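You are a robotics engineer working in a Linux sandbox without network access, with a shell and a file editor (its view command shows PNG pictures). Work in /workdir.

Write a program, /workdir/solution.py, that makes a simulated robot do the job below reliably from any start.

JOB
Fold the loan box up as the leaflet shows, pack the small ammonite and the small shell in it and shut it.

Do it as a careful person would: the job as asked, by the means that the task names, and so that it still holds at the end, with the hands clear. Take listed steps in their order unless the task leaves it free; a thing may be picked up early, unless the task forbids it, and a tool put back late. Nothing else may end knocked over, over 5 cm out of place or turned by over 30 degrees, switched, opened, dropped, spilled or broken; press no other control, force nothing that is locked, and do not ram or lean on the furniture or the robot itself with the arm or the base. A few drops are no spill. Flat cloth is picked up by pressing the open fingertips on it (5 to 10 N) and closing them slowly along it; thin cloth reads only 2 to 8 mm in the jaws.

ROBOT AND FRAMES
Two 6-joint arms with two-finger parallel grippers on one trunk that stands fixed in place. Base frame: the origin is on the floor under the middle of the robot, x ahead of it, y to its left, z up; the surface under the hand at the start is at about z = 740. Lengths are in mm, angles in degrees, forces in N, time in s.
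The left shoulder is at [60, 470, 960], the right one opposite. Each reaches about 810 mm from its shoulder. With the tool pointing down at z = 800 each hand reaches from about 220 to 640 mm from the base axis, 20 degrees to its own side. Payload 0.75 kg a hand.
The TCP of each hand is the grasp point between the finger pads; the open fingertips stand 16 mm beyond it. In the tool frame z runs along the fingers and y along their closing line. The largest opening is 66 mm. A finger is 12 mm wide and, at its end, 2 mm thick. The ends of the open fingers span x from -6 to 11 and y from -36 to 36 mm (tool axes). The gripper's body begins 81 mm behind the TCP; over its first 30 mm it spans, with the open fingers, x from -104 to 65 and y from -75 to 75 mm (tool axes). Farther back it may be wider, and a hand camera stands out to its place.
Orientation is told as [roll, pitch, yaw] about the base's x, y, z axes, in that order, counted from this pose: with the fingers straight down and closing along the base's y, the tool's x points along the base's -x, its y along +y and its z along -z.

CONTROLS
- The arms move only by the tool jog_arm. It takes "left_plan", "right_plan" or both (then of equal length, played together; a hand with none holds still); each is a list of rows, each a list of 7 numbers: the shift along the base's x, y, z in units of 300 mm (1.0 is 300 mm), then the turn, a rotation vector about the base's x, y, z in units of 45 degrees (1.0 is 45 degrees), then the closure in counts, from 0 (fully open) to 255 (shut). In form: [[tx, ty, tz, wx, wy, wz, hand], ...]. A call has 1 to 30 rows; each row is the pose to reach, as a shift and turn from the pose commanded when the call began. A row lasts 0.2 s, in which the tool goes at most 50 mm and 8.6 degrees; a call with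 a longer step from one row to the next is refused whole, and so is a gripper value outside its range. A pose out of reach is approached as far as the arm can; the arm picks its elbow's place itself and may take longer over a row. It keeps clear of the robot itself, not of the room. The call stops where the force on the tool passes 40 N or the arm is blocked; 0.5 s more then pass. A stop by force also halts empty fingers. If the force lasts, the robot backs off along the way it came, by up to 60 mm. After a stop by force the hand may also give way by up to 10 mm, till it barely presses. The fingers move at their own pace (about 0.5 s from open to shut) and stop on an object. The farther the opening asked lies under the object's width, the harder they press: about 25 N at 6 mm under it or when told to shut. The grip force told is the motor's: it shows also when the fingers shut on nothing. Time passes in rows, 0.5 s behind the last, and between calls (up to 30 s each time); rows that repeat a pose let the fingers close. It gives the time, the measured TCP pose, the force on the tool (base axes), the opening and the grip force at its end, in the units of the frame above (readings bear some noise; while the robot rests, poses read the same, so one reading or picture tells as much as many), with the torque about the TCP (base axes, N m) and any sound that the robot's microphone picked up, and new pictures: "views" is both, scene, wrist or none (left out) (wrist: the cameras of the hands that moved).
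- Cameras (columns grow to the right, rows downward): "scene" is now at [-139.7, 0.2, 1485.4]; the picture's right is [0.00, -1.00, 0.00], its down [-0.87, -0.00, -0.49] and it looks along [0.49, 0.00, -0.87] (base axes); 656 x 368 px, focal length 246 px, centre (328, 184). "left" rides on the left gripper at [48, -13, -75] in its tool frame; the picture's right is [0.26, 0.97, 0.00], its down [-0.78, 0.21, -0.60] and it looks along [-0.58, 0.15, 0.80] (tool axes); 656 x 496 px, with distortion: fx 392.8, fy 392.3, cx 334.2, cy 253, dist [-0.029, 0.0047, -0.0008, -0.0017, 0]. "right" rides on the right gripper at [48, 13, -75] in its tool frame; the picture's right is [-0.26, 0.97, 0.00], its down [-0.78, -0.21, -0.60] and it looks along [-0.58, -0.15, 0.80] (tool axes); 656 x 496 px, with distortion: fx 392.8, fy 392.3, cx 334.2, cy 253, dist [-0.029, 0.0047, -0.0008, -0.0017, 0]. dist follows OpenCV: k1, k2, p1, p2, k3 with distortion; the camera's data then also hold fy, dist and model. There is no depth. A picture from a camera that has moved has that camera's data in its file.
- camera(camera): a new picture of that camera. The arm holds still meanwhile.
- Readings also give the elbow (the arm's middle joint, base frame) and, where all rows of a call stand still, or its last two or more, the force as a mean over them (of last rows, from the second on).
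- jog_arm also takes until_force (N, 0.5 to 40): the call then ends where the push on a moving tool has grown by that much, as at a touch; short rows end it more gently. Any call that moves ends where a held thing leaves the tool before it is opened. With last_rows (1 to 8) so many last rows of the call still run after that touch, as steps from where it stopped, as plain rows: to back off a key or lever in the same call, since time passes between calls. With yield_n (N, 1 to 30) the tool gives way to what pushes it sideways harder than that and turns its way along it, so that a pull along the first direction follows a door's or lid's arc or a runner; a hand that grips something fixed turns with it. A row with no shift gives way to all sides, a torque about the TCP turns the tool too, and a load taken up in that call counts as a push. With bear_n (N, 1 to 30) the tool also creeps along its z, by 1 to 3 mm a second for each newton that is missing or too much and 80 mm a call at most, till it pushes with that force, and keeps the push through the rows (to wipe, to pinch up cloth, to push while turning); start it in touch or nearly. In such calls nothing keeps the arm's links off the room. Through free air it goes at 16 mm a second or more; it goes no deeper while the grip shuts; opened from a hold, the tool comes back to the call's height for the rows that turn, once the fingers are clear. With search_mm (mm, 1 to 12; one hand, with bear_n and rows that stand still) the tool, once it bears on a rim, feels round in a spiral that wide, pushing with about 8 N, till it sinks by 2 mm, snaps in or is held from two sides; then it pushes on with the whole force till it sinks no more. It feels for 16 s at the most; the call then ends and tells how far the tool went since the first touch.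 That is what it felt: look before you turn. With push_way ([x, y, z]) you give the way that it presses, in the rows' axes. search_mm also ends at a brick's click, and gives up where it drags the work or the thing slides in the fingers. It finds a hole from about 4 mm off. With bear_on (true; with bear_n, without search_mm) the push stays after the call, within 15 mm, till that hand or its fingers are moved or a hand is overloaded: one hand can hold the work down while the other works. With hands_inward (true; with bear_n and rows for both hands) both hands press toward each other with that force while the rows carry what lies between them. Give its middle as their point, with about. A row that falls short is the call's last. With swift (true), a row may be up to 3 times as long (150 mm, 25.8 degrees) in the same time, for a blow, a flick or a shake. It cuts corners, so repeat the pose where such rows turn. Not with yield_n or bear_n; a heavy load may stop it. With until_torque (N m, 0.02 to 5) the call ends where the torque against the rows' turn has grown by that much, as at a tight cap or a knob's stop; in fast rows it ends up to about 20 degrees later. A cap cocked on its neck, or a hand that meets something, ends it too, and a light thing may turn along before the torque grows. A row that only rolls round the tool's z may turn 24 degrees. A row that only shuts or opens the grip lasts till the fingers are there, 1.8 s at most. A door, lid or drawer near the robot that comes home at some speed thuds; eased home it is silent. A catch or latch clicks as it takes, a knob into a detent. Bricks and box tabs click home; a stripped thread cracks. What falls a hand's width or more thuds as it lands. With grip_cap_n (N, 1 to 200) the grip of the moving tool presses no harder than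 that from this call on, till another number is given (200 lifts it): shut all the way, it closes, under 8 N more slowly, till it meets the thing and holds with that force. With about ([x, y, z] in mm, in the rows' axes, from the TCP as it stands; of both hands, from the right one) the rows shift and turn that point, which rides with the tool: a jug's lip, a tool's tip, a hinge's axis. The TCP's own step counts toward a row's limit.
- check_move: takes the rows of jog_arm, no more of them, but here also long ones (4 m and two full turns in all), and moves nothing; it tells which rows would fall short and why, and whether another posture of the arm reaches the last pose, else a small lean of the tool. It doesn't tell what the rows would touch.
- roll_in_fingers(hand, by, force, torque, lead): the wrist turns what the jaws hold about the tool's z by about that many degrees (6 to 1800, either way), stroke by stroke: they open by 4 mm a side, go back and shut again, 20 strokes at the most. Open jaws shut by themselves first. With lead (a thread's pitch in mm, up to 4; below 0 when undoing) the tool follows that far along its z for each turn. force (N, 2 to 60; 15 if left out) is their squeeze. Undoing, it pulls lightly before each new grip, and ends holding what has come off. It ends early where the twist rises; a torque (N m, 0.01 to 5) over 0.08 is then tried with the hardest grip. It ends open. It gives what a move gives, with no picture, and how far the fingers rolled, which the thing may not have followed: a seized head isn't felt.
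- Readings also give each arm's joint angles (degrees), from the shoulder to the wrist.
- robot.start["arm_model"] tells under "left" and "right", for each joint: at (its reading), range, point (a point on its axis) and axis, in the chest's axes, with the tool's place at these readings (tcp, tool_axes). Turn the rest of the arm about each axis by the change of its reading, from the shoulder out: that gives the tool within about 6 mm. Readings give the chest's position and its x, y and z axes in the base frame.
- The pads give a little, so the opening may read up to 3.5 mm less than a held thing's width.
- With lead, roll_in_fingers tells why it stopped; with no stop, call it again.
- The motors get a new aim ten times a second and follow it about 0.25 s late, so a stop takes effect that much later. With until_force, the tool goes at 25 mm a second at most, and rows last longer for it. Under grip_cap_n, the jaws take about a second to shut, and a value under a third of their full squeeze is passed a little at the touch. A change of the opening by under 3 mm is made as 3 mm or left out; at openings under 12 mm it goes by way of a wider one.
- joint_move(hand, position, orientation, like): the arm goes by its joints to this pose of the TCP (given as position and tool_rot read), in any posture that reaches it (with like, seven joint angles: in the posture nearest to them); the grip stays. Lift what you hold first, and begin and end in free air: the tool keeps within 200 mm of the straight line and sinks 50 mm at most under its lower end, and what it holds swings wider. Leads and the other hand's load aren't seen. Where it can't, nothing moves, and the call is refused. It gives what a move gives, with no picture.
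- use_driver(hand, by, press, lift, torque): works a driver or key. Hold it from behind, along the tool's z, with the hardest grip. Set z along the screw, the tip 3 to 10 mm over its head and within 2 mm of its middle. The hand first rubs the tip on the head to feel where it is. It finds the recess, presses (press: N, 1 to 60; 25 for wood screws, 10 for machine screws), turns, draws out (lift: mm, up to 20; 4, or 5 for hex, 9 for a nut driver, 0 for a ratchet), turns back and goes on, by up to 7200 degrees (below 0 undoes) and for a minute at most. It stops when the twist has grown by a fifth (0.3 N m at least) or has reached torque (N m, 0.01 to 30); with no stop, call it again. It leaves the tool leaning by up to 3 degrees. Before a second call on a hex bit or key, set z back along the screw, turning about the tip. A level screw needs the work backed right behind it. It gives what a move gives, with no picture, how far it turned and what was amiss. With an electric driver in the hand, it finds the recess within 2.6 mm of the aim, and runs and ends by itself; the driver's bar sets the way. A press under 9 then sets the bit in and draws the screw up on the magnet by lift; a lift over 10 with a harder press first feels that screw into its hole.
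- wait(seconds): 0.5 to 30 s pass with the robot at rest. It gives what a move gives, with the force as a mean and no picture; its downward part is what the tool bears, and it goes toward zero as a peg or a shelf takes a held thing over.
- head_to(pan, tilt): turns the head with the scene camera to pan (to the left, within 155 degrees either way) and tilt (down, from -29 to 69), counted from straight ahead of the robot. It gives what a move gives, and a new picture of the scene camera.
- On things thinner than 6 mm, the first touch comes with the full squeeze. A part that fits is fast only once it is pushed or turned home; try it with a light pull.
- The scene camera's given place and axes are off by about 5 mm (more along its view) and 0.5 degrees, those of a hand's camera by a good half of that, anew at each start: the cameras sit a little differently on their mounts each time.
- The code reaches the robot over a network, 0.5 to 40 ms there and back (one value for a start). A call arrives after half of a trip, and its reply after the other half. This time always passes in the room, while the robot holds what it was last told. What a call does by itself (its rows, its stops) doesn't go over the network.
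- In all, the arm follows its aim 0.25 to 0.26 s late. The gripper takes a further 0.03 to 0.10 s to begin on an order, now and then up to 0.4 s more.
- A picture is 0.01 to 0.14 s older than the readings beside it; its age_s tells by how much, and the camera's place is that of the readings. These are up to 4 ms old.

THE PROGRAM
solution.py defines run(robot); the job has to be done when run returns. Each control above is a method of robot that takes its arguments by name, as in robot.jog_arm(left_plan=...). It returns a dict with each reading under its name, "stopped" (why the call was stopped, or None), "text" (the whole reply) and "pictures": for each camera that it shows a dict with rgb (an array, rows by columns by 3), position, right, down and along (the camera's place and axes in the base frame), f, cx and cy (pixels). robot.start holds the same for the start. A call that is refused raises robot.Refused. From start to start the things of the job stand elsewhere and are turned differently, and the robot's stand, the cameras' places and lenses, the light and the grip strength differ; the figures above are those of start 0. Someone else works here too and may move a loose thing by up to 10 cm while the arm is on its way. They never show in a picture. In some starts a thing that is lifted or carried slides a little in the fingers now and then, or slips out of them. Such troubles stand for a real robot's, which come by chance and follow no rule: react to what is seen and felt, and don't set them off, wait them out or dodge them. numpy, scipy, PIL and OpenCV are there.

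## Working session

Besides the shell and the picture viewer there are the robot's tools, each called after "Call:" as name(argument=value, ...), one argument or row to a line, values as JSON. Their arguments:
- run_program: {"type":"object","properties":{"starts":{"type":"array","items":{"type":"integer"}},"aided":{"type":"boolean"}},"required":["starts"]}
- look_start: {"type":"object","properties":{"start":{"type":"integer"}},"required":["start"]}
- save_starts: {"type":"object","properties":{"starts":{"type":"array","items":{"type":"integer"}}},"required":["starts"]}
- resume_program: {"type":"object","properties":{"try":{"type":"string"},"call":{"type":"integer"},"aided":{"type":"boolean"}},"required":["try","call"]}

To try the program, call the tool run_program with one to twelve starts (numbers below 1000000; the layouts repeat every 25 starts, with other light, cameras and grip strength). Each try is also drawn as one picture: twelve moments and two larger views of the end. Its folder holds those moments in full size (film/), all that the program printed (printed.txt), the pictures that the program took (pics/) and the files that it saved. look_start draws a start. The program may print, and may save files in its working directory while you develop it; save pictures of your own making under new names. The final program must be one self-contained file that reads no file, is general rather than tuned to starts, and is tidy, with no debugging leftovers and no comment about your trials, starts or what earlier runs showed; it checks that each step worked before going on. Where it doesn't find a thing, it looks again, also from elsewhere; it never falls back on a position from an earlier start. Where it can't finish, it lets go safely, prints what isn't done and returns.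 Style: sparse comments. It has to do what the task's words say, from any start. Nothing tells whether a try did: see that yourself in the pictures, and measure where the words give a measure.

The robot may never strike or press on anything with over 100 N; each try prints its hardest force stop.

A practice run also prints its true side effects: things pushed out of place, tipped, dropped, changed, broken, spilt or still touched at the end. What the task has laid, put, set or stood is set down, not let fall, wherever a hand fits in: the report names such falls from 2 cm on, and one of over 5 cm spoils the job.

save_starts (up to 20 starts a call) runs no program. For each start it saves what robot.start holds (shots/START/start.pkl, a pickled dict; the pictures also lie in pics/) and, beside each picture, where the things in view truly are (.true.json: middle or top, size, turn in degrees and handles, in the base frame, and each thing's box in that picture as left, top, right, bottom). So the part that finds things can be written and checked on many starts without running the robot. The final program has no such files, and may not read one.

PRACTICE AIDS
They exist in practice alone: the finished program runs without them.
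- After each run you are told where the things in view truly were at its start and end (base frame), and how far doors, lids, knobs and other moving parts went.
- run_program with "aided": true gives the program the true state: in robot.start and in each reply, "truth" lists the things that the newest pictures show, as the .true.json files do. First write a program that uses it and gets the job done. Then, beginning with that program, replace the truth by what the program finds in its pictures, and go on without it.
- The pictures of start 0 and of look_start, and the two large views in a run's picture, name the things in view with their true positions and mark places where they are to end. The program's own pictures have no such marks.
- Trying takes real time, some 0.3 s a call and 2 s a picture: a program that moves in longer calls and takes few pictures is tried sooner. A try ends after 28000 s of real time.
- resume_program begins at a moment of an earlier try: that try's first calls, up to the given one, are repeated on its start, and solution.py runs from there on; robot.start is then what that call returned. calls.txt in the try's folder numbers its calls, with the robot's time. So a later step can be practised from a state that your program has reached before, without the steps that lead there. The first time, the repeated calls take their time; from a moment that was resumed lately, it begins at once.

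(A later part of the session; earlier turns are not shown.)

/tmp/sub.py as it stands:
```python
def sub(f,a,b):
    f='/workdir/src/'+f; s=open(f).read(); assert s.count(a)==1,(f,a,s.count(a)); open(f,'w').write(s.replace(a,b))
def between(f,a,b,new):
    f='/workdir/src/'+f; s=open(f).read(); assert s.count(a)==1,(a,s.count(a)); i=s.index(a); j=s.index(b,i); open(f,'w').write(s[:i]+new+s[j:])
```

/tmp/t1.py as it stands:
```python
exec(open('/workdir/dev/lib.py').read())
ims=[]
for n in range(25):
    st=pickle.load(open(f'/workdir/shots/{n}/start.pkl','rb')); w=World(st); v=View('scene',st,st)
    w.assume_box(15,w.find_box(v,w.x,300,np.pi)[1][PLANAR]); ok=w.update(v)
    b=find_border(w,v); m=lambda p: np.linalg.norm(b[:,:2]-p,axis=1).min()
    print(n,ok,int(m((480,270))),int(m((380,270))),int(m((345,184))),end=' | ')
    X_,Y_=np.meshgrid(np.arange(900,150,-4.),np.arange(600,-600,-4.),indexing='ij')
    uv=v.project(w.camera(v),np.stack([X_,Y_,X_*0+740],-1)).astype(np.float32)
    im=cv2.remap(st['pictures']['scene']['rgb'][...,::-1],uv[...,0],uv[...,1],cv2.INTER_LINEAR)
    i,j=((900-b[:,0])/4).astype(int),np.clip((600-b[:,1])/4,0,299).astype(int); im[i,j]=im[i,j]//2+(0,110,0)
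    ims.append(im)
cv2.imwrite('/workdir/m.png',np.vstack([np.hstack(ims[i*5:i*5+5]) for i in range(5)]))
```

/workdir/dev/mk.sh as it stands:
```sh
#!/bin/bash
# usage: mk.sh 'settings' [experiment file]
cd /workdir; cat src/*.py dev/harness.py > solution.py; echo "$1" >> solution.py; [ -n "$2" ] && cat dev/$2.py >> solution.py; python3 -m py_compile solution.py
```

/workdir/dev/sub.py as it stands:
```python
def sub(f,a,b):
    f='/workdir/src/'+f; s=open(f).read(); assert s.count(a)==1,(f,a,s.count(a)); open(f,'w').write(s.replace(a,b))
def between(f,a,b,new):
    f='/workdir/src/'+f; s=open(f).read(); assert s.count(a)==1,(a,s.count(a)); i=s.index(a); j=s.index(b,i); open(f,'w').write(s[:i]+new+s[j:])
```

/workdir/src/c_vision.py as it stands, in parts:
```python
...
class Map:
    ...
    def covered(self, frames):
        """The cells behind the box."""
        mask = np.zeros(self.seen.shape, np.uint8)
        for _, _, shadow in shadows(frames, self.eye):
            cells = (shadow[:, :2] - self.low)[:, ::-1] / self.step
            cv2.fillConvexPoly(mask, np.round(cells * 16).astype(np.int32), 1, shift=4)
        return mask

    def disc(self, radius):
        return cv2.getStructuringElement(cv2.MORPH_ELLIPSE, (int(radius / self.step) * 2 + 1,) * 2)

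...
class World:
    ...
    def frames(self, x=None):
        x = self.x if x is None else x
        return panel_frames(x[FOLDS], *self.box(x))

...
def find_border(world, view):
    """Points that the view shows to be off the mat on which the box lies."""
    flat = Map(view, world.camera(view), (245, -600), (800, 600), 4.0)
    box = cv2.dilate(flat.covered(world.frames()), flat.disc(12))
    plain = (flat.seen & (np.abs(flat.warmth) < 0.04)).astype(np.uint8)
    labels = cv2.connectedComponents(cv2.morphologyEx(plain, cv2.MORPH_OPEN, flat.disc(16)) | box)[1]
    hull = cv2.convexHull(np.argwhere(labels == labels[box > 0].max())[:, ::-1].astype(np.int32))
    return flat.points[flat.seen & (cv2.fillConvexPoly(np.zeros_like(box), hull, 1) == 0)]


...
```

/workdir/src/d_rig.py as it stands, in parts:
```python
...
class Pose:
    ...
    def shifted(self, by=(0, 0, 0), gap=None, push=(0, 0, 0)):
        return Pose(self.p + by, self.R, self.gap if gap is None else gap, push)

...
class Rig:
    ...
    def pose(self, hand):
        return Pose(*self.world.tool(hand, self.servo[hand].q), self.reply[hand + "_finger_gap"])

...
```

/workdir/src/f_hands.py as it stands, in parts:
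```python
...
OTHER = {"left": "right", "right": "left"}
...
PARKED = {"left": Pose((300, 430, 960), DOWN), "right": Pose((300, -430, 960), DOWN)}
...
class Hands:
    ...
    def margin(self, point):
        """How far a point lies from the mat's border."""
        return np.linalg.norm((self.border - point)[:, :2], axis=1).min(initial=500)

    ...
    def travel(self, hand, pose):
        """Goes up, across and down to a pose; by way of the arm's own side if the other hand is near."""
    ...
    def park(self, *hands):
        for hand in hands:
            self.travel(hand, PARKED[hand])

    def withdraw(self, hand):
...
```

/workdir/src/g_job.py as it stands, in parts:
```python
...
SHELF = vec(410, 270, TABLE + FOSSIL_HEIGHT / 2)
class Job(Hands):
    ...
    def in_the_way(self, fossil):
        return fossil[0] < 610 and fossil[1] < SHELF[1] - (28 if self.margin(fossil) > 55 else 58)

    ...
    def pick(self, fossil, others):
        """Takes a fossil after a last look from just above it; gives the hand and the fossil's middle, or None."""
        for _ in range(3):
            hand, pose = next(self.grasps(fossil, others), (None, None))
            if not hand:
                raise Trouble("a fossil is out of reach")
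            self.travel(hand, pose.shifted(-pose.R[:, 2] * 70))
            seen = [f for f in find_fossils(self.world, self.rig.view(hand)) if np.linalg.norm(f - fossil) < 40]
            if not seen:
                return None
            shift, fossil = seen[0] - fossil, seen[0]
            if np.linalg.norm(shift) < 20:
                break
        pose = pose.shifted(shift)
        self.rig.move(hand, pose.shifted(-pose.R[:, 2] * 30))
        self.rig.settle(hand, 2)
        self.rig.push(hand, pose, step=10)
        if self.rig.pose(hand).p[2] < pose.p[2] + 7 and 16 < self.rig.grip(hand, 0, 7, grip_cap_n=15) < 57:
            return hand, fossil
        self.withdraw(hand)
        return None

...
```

```bash
cd /workdir && python3 - <<'E'
exec(open('/workdir/dev/sub.py').read())
G='g_job.py'
sub('c_vision.py','''flat.points[flat.seen & (cv2.fillConvexPoly(np.zeros_like(box), hull, 1) == 0)]''','''flat.points[cv2.fillConvexPoly(np.zeros_like(box), hull, 1) == 0]''')
sub('c_vision.py','''Points that the view shows to be off the mat on which the box lies.''','''Points beyond the mat on which the box lies.''')
sub(G,'self.margin(fossil) > 55','self.margin(SHELF) > 25')
sub(G,'''            self.travel(hand, pose.shifted(-pose.R[:, 2] * 70))
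''','''            self.park(OTHER[hand])
            self.travel(hand, pose.shifted(-pose.R[:, 2] * 70))
''')
sub('f_hands.py','''            self.travel(hand, PARKED[hand])
''','''            if np.linalg.norm(self.rig.goal[hand].p - PARKED[hand].p) > 20:
                self.travel(hand, PARKED[hand])
''')
E
dev/mk.sh 'TRACE=set(); KEEP=False; TAIL=1'; rm /tmp/dry_*; for g in "3" "9"; do (python3 dev/fake.py $g 2>&1 | cut -c1-200 > "/tmp/dry_$g.txt") & done; wait; cat /tmp/dry_*.txt; dev/mk.sh 'TRACE={"pry","sweep","insist","pick","set_down","stow","tuck_flap","swing_lid","seat_tabs","turn_ear","bend_rim","nudge"}; KEEP=False; TAIL=1; FINE=True'
```

```text
3   !326 ['pack', 'stow', 'move'] right apart 212 platform 29 card 32 q2+7.0 q3+0.6
== s10 call 392 t=967
    box [345.  85. 742.] [array([309.,  91., 753.]), array([381.,  92., 754.])]
9 == s10 call 409 t=981
    box [345. 115. 742.] [array([382., 123., 754.]), array([310., 123., 753.])]
```

```bash
cd /workdir && python3 - <<'E'
exec(open('/workdir/dev/sub.py').read())
between('c_vision.py','''    plain = (flat.seen''','''    return flat.points[cv2.fill''','''    plain = cv2.morphologyEx((flat.seen & (np.abs(flat.warmth) < 0.04)).astype(np.uint8), cv2.MORPH_OPEN, flat.disc(16))
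    labels = cv2.connectedComponents(plain | box)[1]
    hull = cv2.convexHull(np.argwhere(labels * plain == labels[box > 0].max())[:, ::-1].astype(np.int32))
''')
E
python3 /tmp/t1.py
```

```text
0 True 138 138 224 | 1 True 142 142 228 | 2 True 186 186 272 | 3 True 2 2 0 | 4 True 154 131 96 | 5 True 46 46 132 | 6 True 102 101 88 | 7 True 162 155 240 | 8 True 142 146 232 | 9 True 2 2 84 | 10 True 110 110 196 | 11 True 202 202 288 | 12 True 50 50 136 | 13 True 146 146 232 | 14 True 202 202 288 | 15 True 158 127 92 | 16 True 158 158 244 | 17 True 162 162 248 | 18 True 102 102 188 | 19 True 98 98 96 | 20 True 46 42 128 | 21 True 102 102 188 | 22 True 142 142 228 | 23 True 102 102 188 | 24 True 246 246 332 | 
```

View /workdir/m.png

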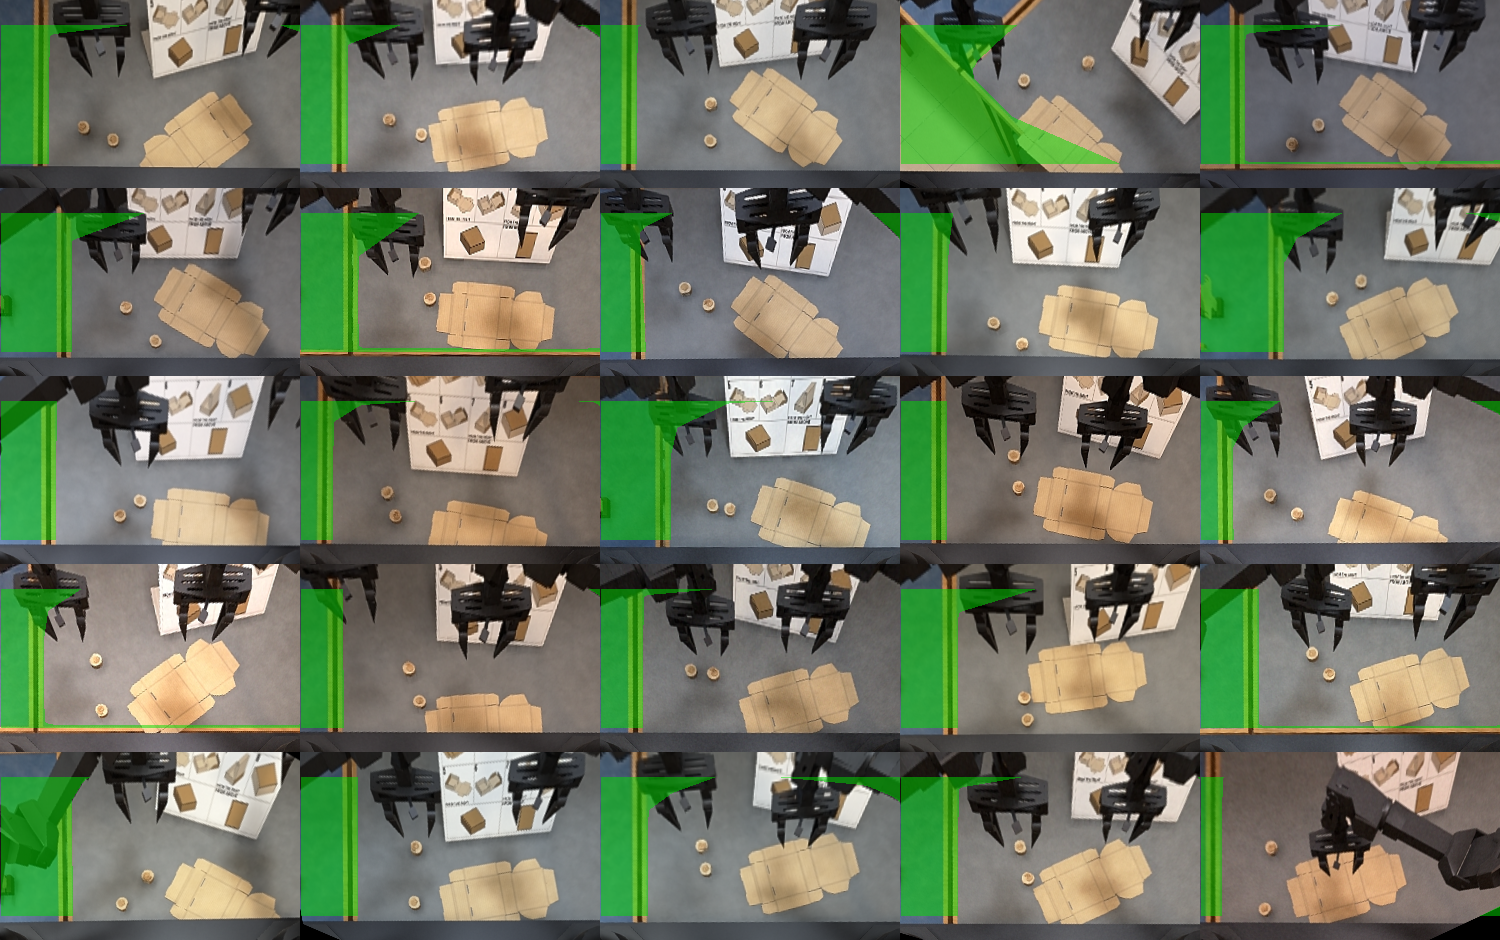

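```bash
cd /workdir && python3 - <<'E'
exec(open('/workdir/dev/sub.py').read())
between('c_vision.py','''    box = cv2.dilate(flat.covered''','''    return flat.points[cv2.fill''','''    box = flat.covered(world.frames())
    plain = cv2.morphologyEx((flat.seen & (np.abs(flat.warmth) < 0.04)).astype(np.uint8), cv2.MORPH_OPEN, flat.disc(16))
    labels = cv2.connectedComponents(plain | cv2.dilate(box, flat.disc(12)))[1]
    mat = plain * (labels == labels[box > 0].max()) | cv2.erode(box, flat.disc(16))
    hull = cv2.convexHull(cv2.findNonZero(mat))
''')
E
dev/mk.sh 'TRACE=set(); KEEP=False; TAIL=1'; python3 dev/fake.py 3 2>&1 | cut -c1-200;  dev/mk.sh 'TRACE={"pry","sweep","insist","pick","set_down","stow","tuck_flap","swing_lid","seat_tabs","turn_ear","bend_rim","nudge"}; KEEP=False; TAIL=1; FINE=True'
```

```text
3   !334 ['pack', 'stow', 'move'] right apart 238 platform 45 card 33 q2+7.0 q3+0.6
== s10 call 400 t=1000
    box [345.  55. 742.] [array([309.,  61., 753.]), array([381.,  62., 754.])]
```

Call:
run_program(
  starts=[3,9,14,15,16,17,18,19],
  aided=true,
)

```text
start 3: the program ran to its end; ended at 155 s after 75 calls; force stops 0; side effects: none; picture: runs/057_start3/film.png
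truly, at the start (base frame, mm): loan box middle [355.0, -44.0, 741.0], turned 139.0 degrees; small ammonite middle [650.0, -152.0, 751.0], turned -87.0 degrees; loan box inside top [354.0, -45.0, 743.0], turned 139.0 degrees; small shell middle [574.0, 100.0, 751.0], turned 157.0 degrees; loan box right front ear middle [338.0, 97.0, 741.0], turned to -0.0 degrees (shut 90.0, open 0.0); loan box inner wall middle [453.0, 68.0, 741.0], turned to 0.0 degrees (shut 90.0, open 0.0); loan box wall top middle [435.0, 48.0, 741.0], turned to -0.0 degrees (shut 90.0, open 0.0); loan box front wall middle [417.0, 27.0, 741.0], turned to -0.0 degrees (shut 90.0, open 0.0); loan box left back ear middle [374.0, -184.0, 741.0], turned to 0.0 degrees (shut 90.0, open 0.0); loan box left lid wing middle [306.0, -246.0, 741.0], turned to 0.0 degrees (shut 90.0, open 0.0); box leaflet middle [632.0, -460.0, 873.0], turned -136.0 degrees; loan box right side middle [275.0, 26.0, 741.0], turned to -0.0 degrees (shut 90.0, open 0.0); loan box left side middle [436.0, -114.0, 741.0], turned to -0.0 degrees (shut 90.0, open 0.0); loan box left front ear middle [498.0, -42.0, 741.0], turned to -0.0 degrees (shut 90.0, open 0.0); loan box back wall middle [294.0, -115.0, 741.0], turned to -0.0 degrees (shut 90.0, open 0.0); loan box lid middle [236.0, -182.0, 741.0], turned to 0.0 degrees (shut 90.0, open 0.0)
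truly, at the end (base frame, mm): loan box middle [355.0, -44.0, 741.0], turned 139.0 degrees; small ammonite middle [650.0, -152.0, 751.0], turned -87.0 degrees; loan box inside top [354.0, -45.0, 743.0], turned 139.0 degrees; small shell middle [563.0, 233.0, 751.0], turned 157.0 degrees; loan box inner wall middle [453.0, 68.0, 741.0], turned to 0.0 degrees (shut 90.0, open 0.0); loan box wall top middle [435.0, 48.0, 741.0], turned to -0.0 degrees (shut 90.0, open 0.0); loan box front wall middle [417.0, 27.0, 741.0], turned to -0.0 degrees (shut 90.0, open 0.0); loan box right front ear middle [338.0, 97.0, 741.0], turned to -0.0 degrees (shut 90.0, open 0.0); loan box left lid wing middle [306.0, -246.0, 741.0], turned to 0.0 degrees (shut 90.0, open 0.0); loan box left front ear middle [498.0, -42.0, 741.0], turned to -0.0 degrees (shut 90.0, open 0.0); loan box lid flap middle [181.0, -245.0, 741.0], turned to 0.0 degrees (shut 90.0, open 0.0); loan box lid middle [236.0, -182.0, 741.0], turned to 0.0 degrees (shut 90.0, open 0.0); loan box left back ear middle [374.0, -184.0, 741.0], turned to 0.0 degrees (shut 90.0, open 0.0); box leaflet middle [632.0, -460.0, 873.0], turned -136.0 degrees; loan box right side middle [275.0, 26.0, 741.0], turned to -0.0 degrees (shut 90.0, open 0.0); loan box left side middle [436.0, -114.0, 741.0], turned to -0.0 degrees (shut 90.0, open 0.0)
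truly, parts that move: loan box right front ear turns from 90 (shut) to 0 (open) degrees: -0 at the start, -0 to -0 on the way, -0 at the end; loan box inner wall turns from 90 (shut) to 0 (open) degrees: 0 at the start, 0 to 0 on the way, 0 at the end; loan box wall top turns from 90 (shut) to 0 (open) degrees: -0 at the start, -0 to -0 on the way, -0 at the end; loan box front wall turns from 90 (shut) to 0 (open) degrees: -0 at the start, -0 to -0 on the way, -0 at the end; loan box left back ear turns from 90 (shut) to 0 (open) degrees: 0 at the start, 0 to 0 on the way, 0 at the end; loan box left lid wing turns from 90 (shut) to 0 (open) degrees: 0 at the start, 0 to 0 on the way, 0 at the end; loan box right side turns from 90 (shut) to 0 (open) degrees: -0 at the start, -0 to -0 on the way, -0 at the end; loan box left side turns from 90 (shut) to 0 (open) degrees: -0 at the start, -0 to -0 on the way, -0 at the end
== end call 75 t=155

start 9: the program ran to its end; ended at 1206 s after 547 calls; force stops 0; side effects: none; picture: runs/057_start9/film.png
truly, at the start (base frame, mm): loan box middle [348.0, -144.0, 741.0], turned -156.0 degrees; small ammonite middle [455.0, 72.0, 751.0], turned -34.0 degrees; loan box inside top [348.0, -145.0, 743.0], turned -156.0 degrees; small shell middle [522.0, -41.0, 751.0], turned -1.0 degrees; loan box inner wall middle [288.0, -7.0, 741.0], turned to 0.0 degrees (shut 90.0, open 0.0); loan box left front ear middle [407.0, -14.0, 741.0], turned to -0.0 degrees (shut 90.0, open 0.0); loan box wall top middle [299.0, -32.0, 741.0], turned to -0.0 degrees (shut 90.0, open 0.0); loan box front wall middle [310.0, -58.0, 741.0], turned to -0.0 degrees (shut 90.0, open 0.0); loan box back wall middle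 [385.0, -230.0, 741.0], turned to -0.0 degrees (shut 90.0, open 0.0); loan box right back ear middle [288.0, -272.0, 741.0], turned to 0.0 degrees (shut 90.0, open 0.0); loan box lid middle [420.0, -311.0, 741.0], turned to -0.0 degrees (shut 90.0, open 0.0); loan box right side middle [250.0, -186.0, 741.0], turned to -0.0 degrees (shut 90.0, open 0.0); loan box right lid wing middle [334.0, -352.0, 741.0], turned to 0.0 degrees (shut 90.0, open 0.0); loan box left back ear middle [482.0, -187.0, 741.0], turned to 0.0 degrees (shut 90.0, open 0.0); loan box left side middle [445.0, -101.0, 741.0], turned to -0.0 degrees (shut 90.0, open 0.0); loan box left lid wing middle [509.0, -276.0, 741.0], turned to 0.0 degrees (shut 90.0, open 0.0)
truly, at the end (base frame, mm): loan box middle [356.0, 106.0, 741.0], turned 178.0 degrees; girdle plate middle [420.0, 528.0, 801.0], turned 0.0 degrees; girdle plate middle [420.0, 573.0, 801.0], turned 0.0 degrees; girdle holder middle [420.0, 550.0, 750.0], turned -90.0 degrees; skull middle [265.0, 602.0, 752.0], turned -90.0 degrees; loan box wall top middle [358.0, 172.0, 791.0], turned to 89.2 degrees (shut 90.0, open 0.0); loan box right front ear middle [305.0, 173.0, 766.0], turned to 89.6 degrees (shut 90.0, open 0.0); loan box front wall middle [358.0, 175.0, 766.0], turned to 89.4 degrees (shut 90.0, open 0.0); loan box inner wall middle [358.0, 168.0, 766.0], turned to 90.0 degrees (shut 90.0, open 0.0); loan box lid flap middle [358.0, 163.0, 770.0], turned to 86.9 degrees (shut 90.0, open 0.0); narrow tail bone middle [260.0, 738.0, 772.0], turned 0.0 degrees; loan box lid middle [356.0, 99.0, 790.0], turned to 92.7 degrees (shut 90.0, open 0.0); loan box right side middle [274.0, 108.0, 766.0], turned to 89.2 degrees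 (shut 90.0, open 0.0); loan box right lid wing middle [280.0, 104.0, 772.0], turned to 91.9 degrees (shut 90.0, open 0.0); loan box left side middle [438.0, 104.0, 766.0], turned to 89.2 degrees (shut 90.0, open 0.0); vertebra holder middle [260.0, 770.0, 749.0], turned -90.0 degrees
truly, parts that move: loan box inner wall turns from 90 (shut) to 0 (open) degrees: 0 at the start, 0 to 106.2 on the way, 90 at the end; loan box left front ear turns from 90 (shut) to 0 (open) degrees: -0 at the start, -4.9 to 148.8 on the way, 89.6 at the end; loan box wall top turns from 90 (shut) to 0 (open) degrees: -0 at the start, -0.1 to 97.6 on the way, 89.2 at the end; loan box front wall turns from 90 (shut) to 0 (open) degrees: -0 at the start, -0.8 to 90.6 on the way, 89.4 at the end; loan box back wall turns from 90 (shut) to 0 (open) degrees: -0 at the start, -0.7 to 90.5 on the way, 87.4 at the end; loan box right back ear turns from 90 (shut) to 0 (open) degrees: 0 at the start, -17 to 149.1 on the way, 89.4 at the end; loan box lid turns from 90 (shut) to 0 (open) degrees: -0 at the start, -0.1 to 92.7 on the way, 92.7 at the end; loan box right side turns from 90 (shut) to 0 (open) degrees: -0 at the start, -0 to 142.3 on the way, 89.2 at the end
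== s10 call 545 t=1198

start 14: the program ran to its end; ended at 685 s after 322 calls; force stops 0; side effects: loan box front is still touched; loan box roll is still touched; loan box inner is still touched; picture: runs/057_start14/film.png
truly, at the start (base frame, mm): loan box middle [275.0, -99.0, 741.0], turned 161.0 degrees; small ammonite middle [335.0, 208.0, 751.0], turned -67.0 degrees; loan box inside top [275.0, -100.0, 743.0], turned 161.0 degrees; small shell middle [407.0, 313.0, 751.0], turned -27.0 degrees; loan box left side middle [375.0, -134.0, 741.0], turned to -0.0 degrees (shut 90.0, open 0.0); loan box left front ear middle [407.0, -44.0, 741.0], turned to -0.0 degrees (shut 90.0, open 0.0); loan box front wall middle [306.0, -10.0, 741.0], turned to -0.0 degrees (shut 90.0, open 0.0); loan box wall top middle [316.0, 16.0, 741.0], turned to -0.0 degrees (shut 90.0, open 0.0); loan box inner wall middle [325.0, 42.0, 741.0], turned to 0.0 degrees (shut 90.0, open 0.0); loan box left back ear middle [344.0, -222.0, 741.0], turned to 0.0 degrees (shut 90.0, open 0.0); loan box back wall middle [244.0, -187.0, 741.0], turned to -0.0 degrees (shut 90.0, open 0.0); loan box left lid wing middle [304.0, -305.0, 741.0], turned to 0.0 degrees (shut 90.0, open 0.0); loan box lid middle [215.0, -271.0, 741.0], turned to -0.0 degrees (shut 90.0, open 0.0); box leaflet middle [693.0, -71.0, 873.0], turned -78.0 degrees; loan box lid flap middle [187.0, -350.0, 741.0], turned to 0.0 degrees (shut 90.0, open 0.0)
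truly, at the end (base frame, mm): loan box middle [338.0, 5.0, 743.0], turned 176.0 degrees; small ammonite middle [490.0, 266.0, 751.0], turned -68.0 degrees; loan box inside top [338.0, 3.0, 744.0], turned 176.0 degrees; small shell middle [407.0, 313.0, 751.0], turned -27.0 degrees; loan box right front ear middle [290.0, 75.0, 767.0], turned to 89.6 degrees (shut 90.0, open 0.0); loan box inner wall middle [343.0, 68.0, 768.0], turned to 104.7 degrees (shut 90.0, open 0.0); loan box front wall middle [343.0, 74.0, 766.0], turned to 89.8 degrees (shut 90.0, open 0.0); loan box wall top middle [343.0, 71.0, 791.0], turned to 75.6 degrees (shut 90.0, open 0.0); loan box left side middle [420.0, -1.0, 767.0], turned to 88.6 degrees (shut 90.0, open 0.0); loan box right side middle [256.0, 11.0, 767.0], turned to 88.6 degrees (shut 90.0, open 0.0); loan box left back ear middle [387.0, -67.0, 769.0], turned to 86.1 degrees (shut 90.0, open 0.0); loan box right back ear middle [279.0, -58.0, 769.0], turned to 86.6 degrees (shut 90.0, open 0.0); loan box back wall middle [331.0, -89.0, 744.0], turned to -0.7 degrees (shut 90.0, open 0.0); loan box lid middle [324.0, -177.0, 744.0], turned to -0.0 degrees (shut 90.0, open 0.0); loan box left lid wing middle [419.0, -187.0, 744.0], turned to 0.2 degrees (shut 90.0, open 0.0); loan box right lid wing middle [229.0, -173.0, 744.0], turned to 0.2 degrees (shut 90.0, open 0.0)
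truly, parts that move: loan box left side turns from 90 (shut) to 0 (open) degrees: -0 at the start, -0 to 140 on the way, 88.6 at the end; loan box left front ear turns from 90 (shut) to 0 (open) degrees: -0 at the start, -11.5 to 146.9 on the way, 89.6 at the end; loan box front wall turns from 90 (shut) to 0 (open) degrees: -0 at the start, -2.3 to 91.1 on the way, 89.8 at the end; loan box wall top turns from 90 (shut) to 0 (open) degrees: -0 at the start, -0.1 to 98 on the way, 75.6 at the end; loan box inner wall turns from 90 (shut) to 0 (open) degrees: 0 at the start, 0 to 105.8 on the way, 104.7 at the end; loan box left back ear turns from 90 (shut) to 0 (open) degrees: 0 at the start, -11.4 to 148 on the way, 86.1 at the end; loan box back wall turns from 90 (shut) to 0 (open) degrees: -0 at the start, -0.8 to 1 on the way, -0.7 at the end; loan box left lid wing turns from 90 (shut) to 0 (open) degrees: 0 at the start, 0 to 0.2 on the way, 0.2 at the end
== end call 321 t=685

start 15: the program ran to its end; ended at 669 s after 303 calls; force stops 0; side effects: loan box front is still touched; loan box roll is still touched; loan box inner is still touched; picture: runs/057_start15/film.png
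truly, at the start (base frame, mm): loan box middle [369.0, -97.0, 741.0], turned -143.0 degrees; small ammonite middle [306.0, 183.0, 751.0], turned -149.0 degrees; loan box inside top [370.0, -98.0, 743.0], turned -143.0 degrees; small shell middle [500.0, 206.0, 751.0], turned 143.0 degrees; loan box right side middle [283.0, -160.0, 741.0], turned to -0.0 degrees (shut 90.0, open 0.0); loan box front wall middle [313.0, -21.0, 741.0], turned to -0.0 degrees (shut 90.0, open 0.0); loan box back wall middle [425.0, -172.0, 741.0], turned to -0.0 degrees (shut 90.0, open 0.0); loan box right front ear middle [227.0, -83.0, 741.0], turned to -0.0 degrees (shut 90.0, open 0.0); loan box right back ear middle [339.0, -235.0, 741.0], turned to 0.0 degrees (shut 90.0, open 0.0); loan box wall top middle [296.0, 1.0, 741.0], turned to -0.0 degrees (shut 90.0, open 0.0); loan box left front ear middle [398.0, 43.0, 741.0], turned to -0.0 degrees (shut 90.0, open 0.0); loan box left side middle [454.0, -33.0, 741.0], turned to -0.0 degrees (shut 90.0, open 0.0); loan box inner wall middle [280.0, 23.0, 741.0], turned to 0.0 degrees (shut 90.0, open 0.0); loan box left back ear middle [509.0, -108.0, 741.0], turned to 0.0 degrees (shut 90.0, open 0.0); loan box lid middle [477.0, -243.0, 741.0], turned to -0.0 degrees (shut 90.0, open 0.0); loan box right lid wing middle [402.0, -302.0, 741.0], turned to 0.0 degrees (shut 90.0, open 0.0)
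truly, at the end (base frame, mm): loan box middle [353.0, 3.0, 741.0], turned 180.0 degrees; small ammonite middle [407.0, 267.0, 751.0], turned -148.0 degrees; loan box inside top [353.0, 1.0, 743.0], turned 180.0 degrees; small shell middle [308.0, 267.0, 751.0], turned 145.0 degrees; loan box left front ear middle [405.0, 69.0, 766.0], turned to 89.5 degrees (shut 90.0, open 0.0); loan box right front ear middle [301.0, 69.0, 766.0], turned to 89.5 degrees (shut 90.0, open 0.0); loan box wall top middle [353.0, 70.0, 790.0], turned to 96.2 degrees (shut 90.0, open 0.0); loan box inner wall middle [353.0, 57.0, 767.0], turned to 63.5 degrees (shut 90.0, open 0.0); loan box front wall middle [353.0, 73.0, 766.0], turned to 88.8 degrees (shut 90.0, open 0.0); loan box left side middle [434.0, 2.0, 766.0], turned to 90.0 degrees (shut 90.0, open 0.0); loan box right side middle [271.0, 3.0, 766.0], turned to 90.0 degrees (shut 90.0, open 0.0); loan box left back ear middle [407.0, -65.0, 766.0], turned to 85.7 degrees (shut 90.0, open 0.0); loan box right back ear middle [299.0, -64.0, 766.0], turned to 86.9 degrees (shut 90.0, open 0.0); loan box back wall middle [352.0, -91.0, 741.0], turned to -0.0 degrees (shut 90.0, open 0.0); loan box lid middle [352.0, -179.0, 741.0], turned to -0.0 degrees (shut 90.0, open 0.0); loan box left lid wing middle [447.0, -183.0, 742.0], turned to 0.1 degrees (shut 90.0, open 0.0)
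truly, parts that move: loan box right side turns from 90 (shut) to 0 (open) degrees: -0 at the start, -0 to 141.8 on the way, 90 at the end; loan box front wall turns from 90 (shut) to 0 (open) degrees: -0 at the start, -0.5 to 90.5 on the way, 88.8 at the end; loan box back wall turns from 90 (shut) to 0 (open) degrees: -0 at the start, -2.8 to 0.8 on the way, -0 at the end; loan box right front ear turns from 90 (shut) to 0 (open) degrees: -0 at the start, -15.8 to 149.8 on the way, 89.5 at the end; loan box right back ear turns from 90 (shut) to 0 (open) degrees: 0 at the start, -15.7 to 149.4 on the way, 86.9 at the end; loan box wall top turns from 90 (shut) to 0 (open) degrees: -0 at the start, -0 to 98 on the way, 96.2 at the end; loan box left front ear turns from 90 (shut) to 0 (open) degrees: -0 at the start, -5.4 to 148.8 on the way, 89.5 at the end; loan box left side turns from 90 (shut) to 0 (open) degrees: -0 at the start, -0 to 137.2 on the way, 90 at the end
== end call 302 t=669

start 16: the program ran to its end; ended at 767 s after 406 calls; force stops 1, the hardest at 48 N; side effects: loan box front is still touched; loan box roll is still touched; loan box inner is still touched; picture: runs/057_start16/film.png
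truly, at the start (base frame, mm): loan box middle [240.0, -86.0, 741.0], turned -176.0 degrees; small ammonite middle [463.0, 155.0, 751.0], turned 53.0 degrees; loan box inside top [240.0, -87.0, 743.0], turned -176.0 degrees; small shell middle [336.0, 112.0, 751.0], turned -106.0 degrees; loan box left side middle [346.0, -78.0, 741.0], turned to -0.0 degrees (shut 90.0, open 0.0); loan box front wall middle [233.0, 8.0, 741.0], turned to -0.0 degrees (shut 90.0, open 0.0); loan box back wall middle [246.0, -179.0, 741.0], turned to -0.0 degrees (shut 90.0, open 0.0); loan box left front ear middle [339.0, 17.0, 741.0], turned to -0.0 degrees (shut 90.0, open 0.0); loan box wall top middle [231.0, 36.0, 741.0], turned to -0.0 degrees (shut 90.0, open 0.0); loan box left back ear middle [352.0, -171.0, 741.0], turned to 0.0 degrees (shut 90.0, open 0.0); loan box inner wall middle [229.0, 63.0, 741.0], turned to 0.0 degrees (shut 90.0, open 0.0); loan box lid middle [252.0, -267.0, 741.0], turned to -0.0 degrees (shut 90.0, open 0.0); loan box left lid wing middle [348.0, -264.0, 741.0], turned to 0.0 degrees (shut 90.0, open 0.0); loan box lid flap middle [258.0, -351.0, 741.0], turned to 0.0 degrees (shut 90.0, open 0.0)
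truly, at the end (base frame, mm): loan box middle [348.0, 18.0, 742.0], turned 179.0 degrees; small ammonite middle [303.0, 269.0, 751.0], turned 54.0 degrees; loan box inside top [348.0, 16.0, 743.0], turned 179.0 degrees; small shell middle [408.0, 266.0, 751.0], turned -107.0 degrees; loan box right front ear middle [296.0, 84.0, 767.0], turned to 89.5 degrees (shut 90.0, open 0.0); loan box inner wall middle [348.0, 75.0, 768.0], turned to 81.8 degrees (shut 90.0, open 0.0); loan box front wall middle [349.0, 87.0, 766.0], turned to 88.7 degrees (shut 90.0, open 0.0); loan box wall top middle [349.0, 84.0, 791.0], turned to 83.7 degrees (shut 90.0, open 0.0); loan box left side middle [430.0, 17.0, 766.0], turned to 88.7 degrees (shut 90.0, open 0.0); loan box right side middle [266.0, 19.0, 766.0], turned to 88.7 degrees (shut 90.0, open 0.0); loan box left back ear middle [401.0, -51.0, 767.0], turned to 85.7 degrees (shut 90.0, open 0.0); loan box right back ear middle [292.0, -49.0, 767.0], turned to 87.1 degrees (shut 90.0, open 0.0); loan box back wall middle [347.0, -76.0, 742.0], turned to 0.0 degrees (shut 90.0, open 0.0); loan box lid middle [345.0, -165.0, 742.0], turned to -0.1 degrees (shut 90.0, open 0.0); loan box left lid wing middle [441.0, -169.0, 742.0], turned to 0.2 degrees (shut 90.0, open 0.0); loan box right lid wing middle [250.0, -166.0, 742.0], turned to 0.1 degrees (shut 90.0, open 0.0)
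truly, parts that move: loan box left side turns from 90 (shut) to 0 (open) degrees: -0 at the start, -0 to 136.9 on the way, 88.7 at the end; loan box front wall turns from 90 (shut) to 0 (open) degrees: -0 at the start, -1.7 to 90.4 on the way, 88.7 at the end; loan box back wall turns from 90 (shut) to 0 (open) degrees: -0 at the start, -0.8 to 0.8 on the way, 0 at the end; loan box left front ear turns from 90 (shut) to 0 (open) degrees: -0 at the start, -4.8 to 147.7 on the way, 89.5 at the end; loan box wall top turns from 90 (shut) to 0 (open) degrees: -0 at the start, -0.1 to 97.8 on the way, 83.7 at the end; loan box left back ear turns from 90 (shut) to 0 (open) degrees: 0 at the start, -4.8 to 147.5 on the way, 85.7 at the end; loan box inner wall turns from 90 (shut) to 0 (open) degrees: 0 at the start, 0 to 81.8 on the way, 81.8 at the end; loan box lid turns from 90 (shut) to 0 (open) degrees: -0 at the start, -0.2 to 1 on the way, -0.1 at the end
== end call 405 t=767

start 17: the program ran to its end; ended at 710 s after 338 calls; force stops 0; side effects: loan box front is still touched; loan box roll is still touched; loan box inner is still touched; picture: runs/057_start17/film.png
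truly, at the start (base frame, mm): loan box middle [324.0, -149.0, 741.0], turned -164.0 degrees; small ammonite middle [446.0, 137.0, 751.0], turned 57.0 degrees; loan box inside top [325.0, -151.0, 743.0], turned -164.0 degrees; small shell middle [458.0, 223.0, 751.0], turned -159.0 degrees; loan box inner wall middle [283.0, -6.0, 741.0], turned to 0.0 degrees (shut 90.0, open 0.0); loan box wall top middle [291.0, -32.0, 741.0], turned to -0.0 degrees (shut 90.0, open 0.0); loan box front wall middle [299.0, -59.0, 741.0], turned to -0.0 degrees (shut 90.0, open 0.0); loan box left front ear middle [400.0, -29.0, 741.0], turned to -0.0 degrees (shut 90.0, open 0.0); loan box back wall middle [350.0, -239.0, 741.0], turned to -0.0 degrees (shut 90.0, open 0.0); loan box right side middle [222.0, -178.0, 741.0], turned to -0.0 degrees (shut 90.0, open 0.0); loan box left side middle [426.0, -120.0, 741.0], turned to -0.0 degrees (shut 90.0, open 0.0); loan box right back ear middle [247.0, -268.0, 741.0], turned to 0.0 degrees (shut 90.0, open 0.0); loan box left back ear middle [451.0, -210.0, 741.0], turned to 0.0 degrees (shut 90.0, open 0.0); loan box lid middle [374.0, -325.0, 741.0], turned to 0.0 degrees (shut 90.0, open 0.0); loan box right lid wing middle [283.0, -353.0, 741.0], turned to 0.0 degrees (shut 90.0, open 0.0); loan box left lid wing middle [466.0, -301.0, 741.0], turned to 0.0 degrees (shut 90.0, open 0.0)
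truly, at the end (base frame, mm): loan box middle [349.0, 0.0, 741.0], turned 178.0 degrees; small ammonite middle [369.0, 266.0, 751.0], turned 58.0 degrees; loan box inside top [349.0, -2.0, 743.0], turned 178.0 degrees; small shell middle [469.0, 262.0, 751.0], turned -161.0 degrees; loan box right front ear middle [299.0, 68.0, 766.0], turned to 89.5 degrees (shut 90.0, open 0.0); loan box inner wall middle [351.0, 56.0, 768.0], turned to 74.6 degrees (shut 90.0, open 0.0); loan box front wall middle [352.0, 70.0, 766.0], turned to 88.7 degrees (shut 90.0, open 0.0); loan box wall top middle [352.0, 67.0, 791.0], turned to 88.5 degrees (shut 90.0, open 0.0); loan box left side middle [431.0, -3.0, 766.0], turned to 89.1 degrees (shut 90.0, open 0.0); loan box right side middle [267.0, 3.0, 766.0], turned to 89.1 degrees (shut 90.0, open 0.0); loan box left back ear middle [401.0, -70.0, 766.0], turned to 85.3 degrees (shut 90.0, open 0.0); loan box right back ear middle [292.0, -65.0, 766.0], turned to 86.6 degrees (shut 90.0, open 0.0); loan box back wall middle [345.0, -94.0, 742.0], turned to -0.0 degrees (shut 90.0, open 0.0); loan box lid middle [342.0, -182.0, 742.0], turned to -0.0 degrees (shut 90.0, open 0.0); loan box left lid wing middle [437.0, -189.0, 742.0], turned to 0.1 degrees (shut 90.0, open 0.0); loan box right lid wing middle [247.0, -182.0, 742.0], turned to 0.1 degrees (shut 90.0, open 0.0)
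truly, parts that move: loan box inner wall turns from 90 (shut) to 0 (open) degrees: 0 at the start, 0 to 74.6 on the way, 74.6 at the end; loan box wall top turns from 90 (shut) to 0 (open) degrees: -0 at the start, -0.1 to 97.3 on the way, 88.5 at the end; loan box front wall turns from 90 (shut) to 0 (open) degrees: -0 at the start, -3.3 to 90.3 on the way, 88.7 at the end; loan box left front ear turns from 90 (shut) to 0 (open) degrees: -0 at the start, -6 to 148.4 on the way, 89.5 at the end; loan box back wall turns from 90 (shut) to 0 (open) degrees: -0 at the start, -3.7 to 2.1 on the way, -0 at the end; loan box right side turns from 90 (shut) to 0 (open) degrees: -0 at the start, -0 to 141.9 on the way, 89.1 at the end; loan box left side turns from 90 (shut) to 0 (open) degrees: -0 at the start, -0 to 137.4 on the way, 89.1 at the end; loan box right back ear turns from 90 (shut) to 0 (open) degrees: 0 at the start, -16 to 149.2 on the way, 86.6 at the end
== end call 337 t=710

start 18: the program ran to its end; ended at 771 s after 391 calls; force stops 0; side effects: loan box front is still touched; loan box roll is still touched; loan box inner is still touched; picture: runs/057_start18/film.png
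truly, at the start (base frame, mm): loan box middle [443.0, -95.0, 741.0], turned -173.0 degrees; small ammonite middle [357.0, 101.0, 751.0], turned 70.0 degrees; loan box inside top [444.0, -97.0, 743.0], turned -173.0 degrees; small shell middle [273.0, 88.0, 751.0], turned -39.0 degrees; loan box right back ear middle [350.0, -201.0, 741.0], turned to 0.0 degrees (shut 90.0, open 0.0); loan box right side middle [338.0, -108.0, 741.0], turned to -0.0 degrees (shut 90.0, open 0.0); loan box back wall middle [455.0, -188.0, 741.0], turned to -0.0 degrees (shut 90.0, open 0.0); loan box right lid wing middle [372.0, -291.0, 741.0], turned to 0.0 degrees (shut 90.0, open 0.0); loan box lid middle [466.0, -276.0, 741.0], turned to -0.0 degrees (shut 90.0, open 0.0); loan box right front ear middle [326.0, -14.0, 741.0], turned to -0.0 degrees (shut 90.0, open 0.0); loan box front wall middle [432.0, -2.0, 741.0], turned to -0.0 degrees (shut 90.0, open 0.0); loan box left back ear middle [560.0, -174.0, 741.0], turned to 0.0 degrees (shut 90.0, open 0.0); loan box left side middle [549.0, -82.0, 741.0], turned to -0.0 degrees (shut 90.0, open 0.0); loan box wall top middle [428.0, 26.0, 741.0], turned to -0.0 degrees (shut 90.0, open 0.0); loan box left lid wing middle [561.0, -267.0, 741.0], turned to 0.0 degrees (shut 90.0, open 0.0); loan box lid flap middle [477.0, -359.0, 741.0], turned to 0.0 degrees (shut 90.0, open 0.0)
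truly, at the end (base frame, mm): loan box middle [362.0, -5.0, 745.0], turned -179.0 degrees; small ammonite middle [316.0, 267.0, 751.0], turned 70.0 degrees; loan box inside top [362.0, -7.0, 747.0], turned -179.0 degrees; small shell middle [413.0, 270.0, 751.0], turned -39.0 degrees; loan box left front ear middle [413.0, 61.0, 772.0], turned to 89.6 degrees (shut 90.0, open 0.0); loan box right front ear middle [308.0, 60.0, 768.0], turned to 89.6 degrees (shut 90.0, open 0.0); loan box inner wall middle [360.0, 58.0, 770.0], turned to 99.9 degrees (shut 90.0, open 0.0); loan box front wall middle [360.0, 64.0, 769.0], turned to 89.6 degrees (shut 90.0, open 0.0); loan box wall top middle [360.0, 61.0, 794.0], turned to 80.6 degrees (shut 90.0, open 0.0); loan box left side middle [443.0, -4.0, 773.0], turned to 88.8 degrees (shut 90.0, open 0.0); loan box right side middle [279.0, -6.0, 767.0], turned to 88.8 degrees (shut 90.0, open 0.0); loan box left back ear middle [416.0, -72.0, 773.0], turned to 85.6 degrees (shut 90.0, open 0.0); loan box right back ear middle [307.0, -73.0, 769.0], turned to 86.8 degrees (shut 90.0, open 0.0); loan box back wall middle [363.0, -99.0, 746.0], turned to -0.7 degrees (shut 90.0, open 0.0); loan box lid middle [364.0, -188.0, 746.0], turned to 0.1 degrees (shut 90.0, open 0.0); loan box left lid wing middle [459.0, -190.0, 749.0], turned to 0.1 degrees (shut 90.0, open 0.0)
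truly, parts that move: loan box right back ear turns from 90 (shut) to 0 (open) degrees: 0 at the start, -11.2 to 149.5 on the way, 86.8 at the end; loan box right side turns from 90 (shut) to 0 (open) degrees: -0 at the start, -0 to 139.9 on the way, 88.8 at the end; loan box back wall turns from 90 (shut) to 0 (open) degrees: -0 at the start, -1.2 to 1.7 on the way, -0.7 at the end; loan box right lid wing turns from 90 (shut) to 0 (open) degrees: 0 at the start, 0 to 0.5 on the way, 0.4 at the end; loan box lid turns from 90 (shut) to 0 (open) degrees: -0 at the start, -0.1 to 1.1 on the way, 0.1 at the end; loan box right front ear turns from 90 (shut) to 0 (open) degrees: -0 at the start, -11.3 to 149 on the way, 89.6 at the end; loan box front wall turns from 90 (shut) to 0 (open) degrees: -0 at the start, -0.9 to 90.1 on the way, 89.6 at the end; loan box left back ear turns from 90 (shut) to 0 (open) degrees: 0 at the start, -4.6 to 147.3 on the way, 85.6 at the end
== end call 390 t=771

start 19: the program ran to its end; ended at 676 s after 305 calls; force stops 0; side effects: loan box front is still touched; loan box roll is still touched; loan box inner is still touched; picture: runs/057_start19/film.png
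truly, at the start (base frame, mm): loan box middle [388.0, -184.0, 741.0], turned -164.0 degrees; small ammonite middle [450.0, 83.0, 751.0], turned 82.0 degrees; loan box inside top [389.0, -186.0, 743.0], turned -164.0 degrees; small shell middle [532.0, 149.0, 751.0], turned 141.0 degrees; loan box inner wall middle [346.0, -41.0, 741.0], turned to 0.0 degrees (shut 90.0, open 0.0); loan box wall top middle [354.0, -68.0, 741.0], turned to -0.0 degrees (shut 90.0, open 0.0); loan box front wall middle [362.0, -94.0, 741.0], turned to -0.0 degrees (shut 90.0, open 0.0); loan box left front ear middle [463.0, -63.0, 741.0], turned to -0.0 degrees (shut 90.0, open 0.0); loan box right side middle [286.0, -214.0, 741.0], turned to -0.0 degrees (shut 90.0, open 0.0); loan box right front ear middle [260.0, -123.0, 741.0], turned to -0.0 degrees (shut 90.0, open 0.0); loan box right back ear middle [313.0, -304.0, 741.0], turned to 0.0 degrees (shut 90.0, open 0.0); loan box back wall middle [415.0, -274.0, 741.0], turned to -0.0 degrees (shut 90.0, open 0.0); loan box left side middle [490.0, -154.0, 741.0], turned to -0.0 degrees (shut 90.0, open 0.0); loan box right lid wing middle [349.0, -389.0, 741.0], turned to 0.0 degrees (shut 90.0, open 0.0); loan box lid middle [440.0, -359.0, 741.0], turned to -0.0 degrees (shut 90.0, open 0.0); loan box left back ear middle [516.0, -244.0, 741.0], turned to 0.0 degrees (shut 90.0, open 0.0)
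truly, at the end (base frame, mm): loan box middle [357.0, -2.0, 742.0], turned 179.0 degrees; small ammonite middle [418.0, 264.0, 751.0], turned 82.0 degrees; loan box inside top [357.0, -3.0, 743.0], turned 179.0 degrees; small shell middle [313.0, 269.0, 751.0], turned 141.0 degrees; loan box left front ear middle [411.0, 63.0, 766.0], turned to 89.5 degrees (shut 90.0, open 0.0); loan box right front ear middle [306.0, 65.0, 766.0], turned to 89.5 degrees (shut 90.0, open 0.0); loan box inner wall middle [358.0, 53.0, 767.0], turned to 64.4 degrees (shut 90.0, open 0.0); loan box wall top middle [358.0, 65.0, 790.0], turned to 95.5 degrees (shut 90.0, open 0.0); loan box front wall middle [359.0, 68.0, 766.0], turned to 88.8 degrees (shut 90.0, open 0.0); loan box left side middle [439.0, -3.0, 766.0], turned to 90.0 degrees (shut 90.0, open 0.0); loan box right side middle [276.0, 0.0, 766.0], turned to 90.1 degrees (shut 90.0, open 0.0); loan box left back ear middle [410.0, -70.0, 766.0], turned to 87.1 degrees (shut 90.0, open 0.0); loan box right back ear middle [302.0, -68.0, 766.0], turned to 87.1 degrees (shut 90.0, open 0.0); loan box back wall middle [355.0, -95.0, 742.0], turned to -0.0 degrees (shut 90.0, open 0.0); loan box lid middle [353.0, -184.0, 742.0], turned to -0.0 degrees (shut 90.0, open 0.0); loan box left lid wing middle [449.0, -189.0, 742.0], turned to 0.1 degrees (shut 90.0, open 0.0)
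truly, parts that move: loan box inner wall turns from 90 (shut) to 0 (open) degrees: 0 at the start, -0.1 to 64.4 on the way, 64.4 at the end; loan box wall top turns from 90 (shut) to 0 (open) degrees: -0 at the start, -0.1 to 98.3 on the way, 95.5 at the end; loan box front wall turns from 90 (shut) to 0 (open) degrees: -0 at the start, -2.4 to 91.4 on the way, 88.8 at the end; loan box left front ear turns from 90 (shut) to 0 (open) degrees: -0 at the start, -4.2 to 147.7 on the way, 89.5 at the end; loan box right side turns from 90 (shut) to 0 (open) degrees: -0 at the start, -0 to 140.7 on the way, 90.1 at the end; loan box right front ear turns from 90 (shut) to 0 (open) degrees: -0 at the start, -12.9 to 149.6 on the way, 89.5 at the end; loan box right back ear turns from 90 (shut) to 0 (open) degrees: 0 at the start, -12.9 to 149.4 on the way, 87.1 at the end; loan box back wall turns from 90 (shut) to 0 (open) degrees: -0 at the start, -1.6 to 0.5 on the way, -0 at the end
== end call 304 t=676
```

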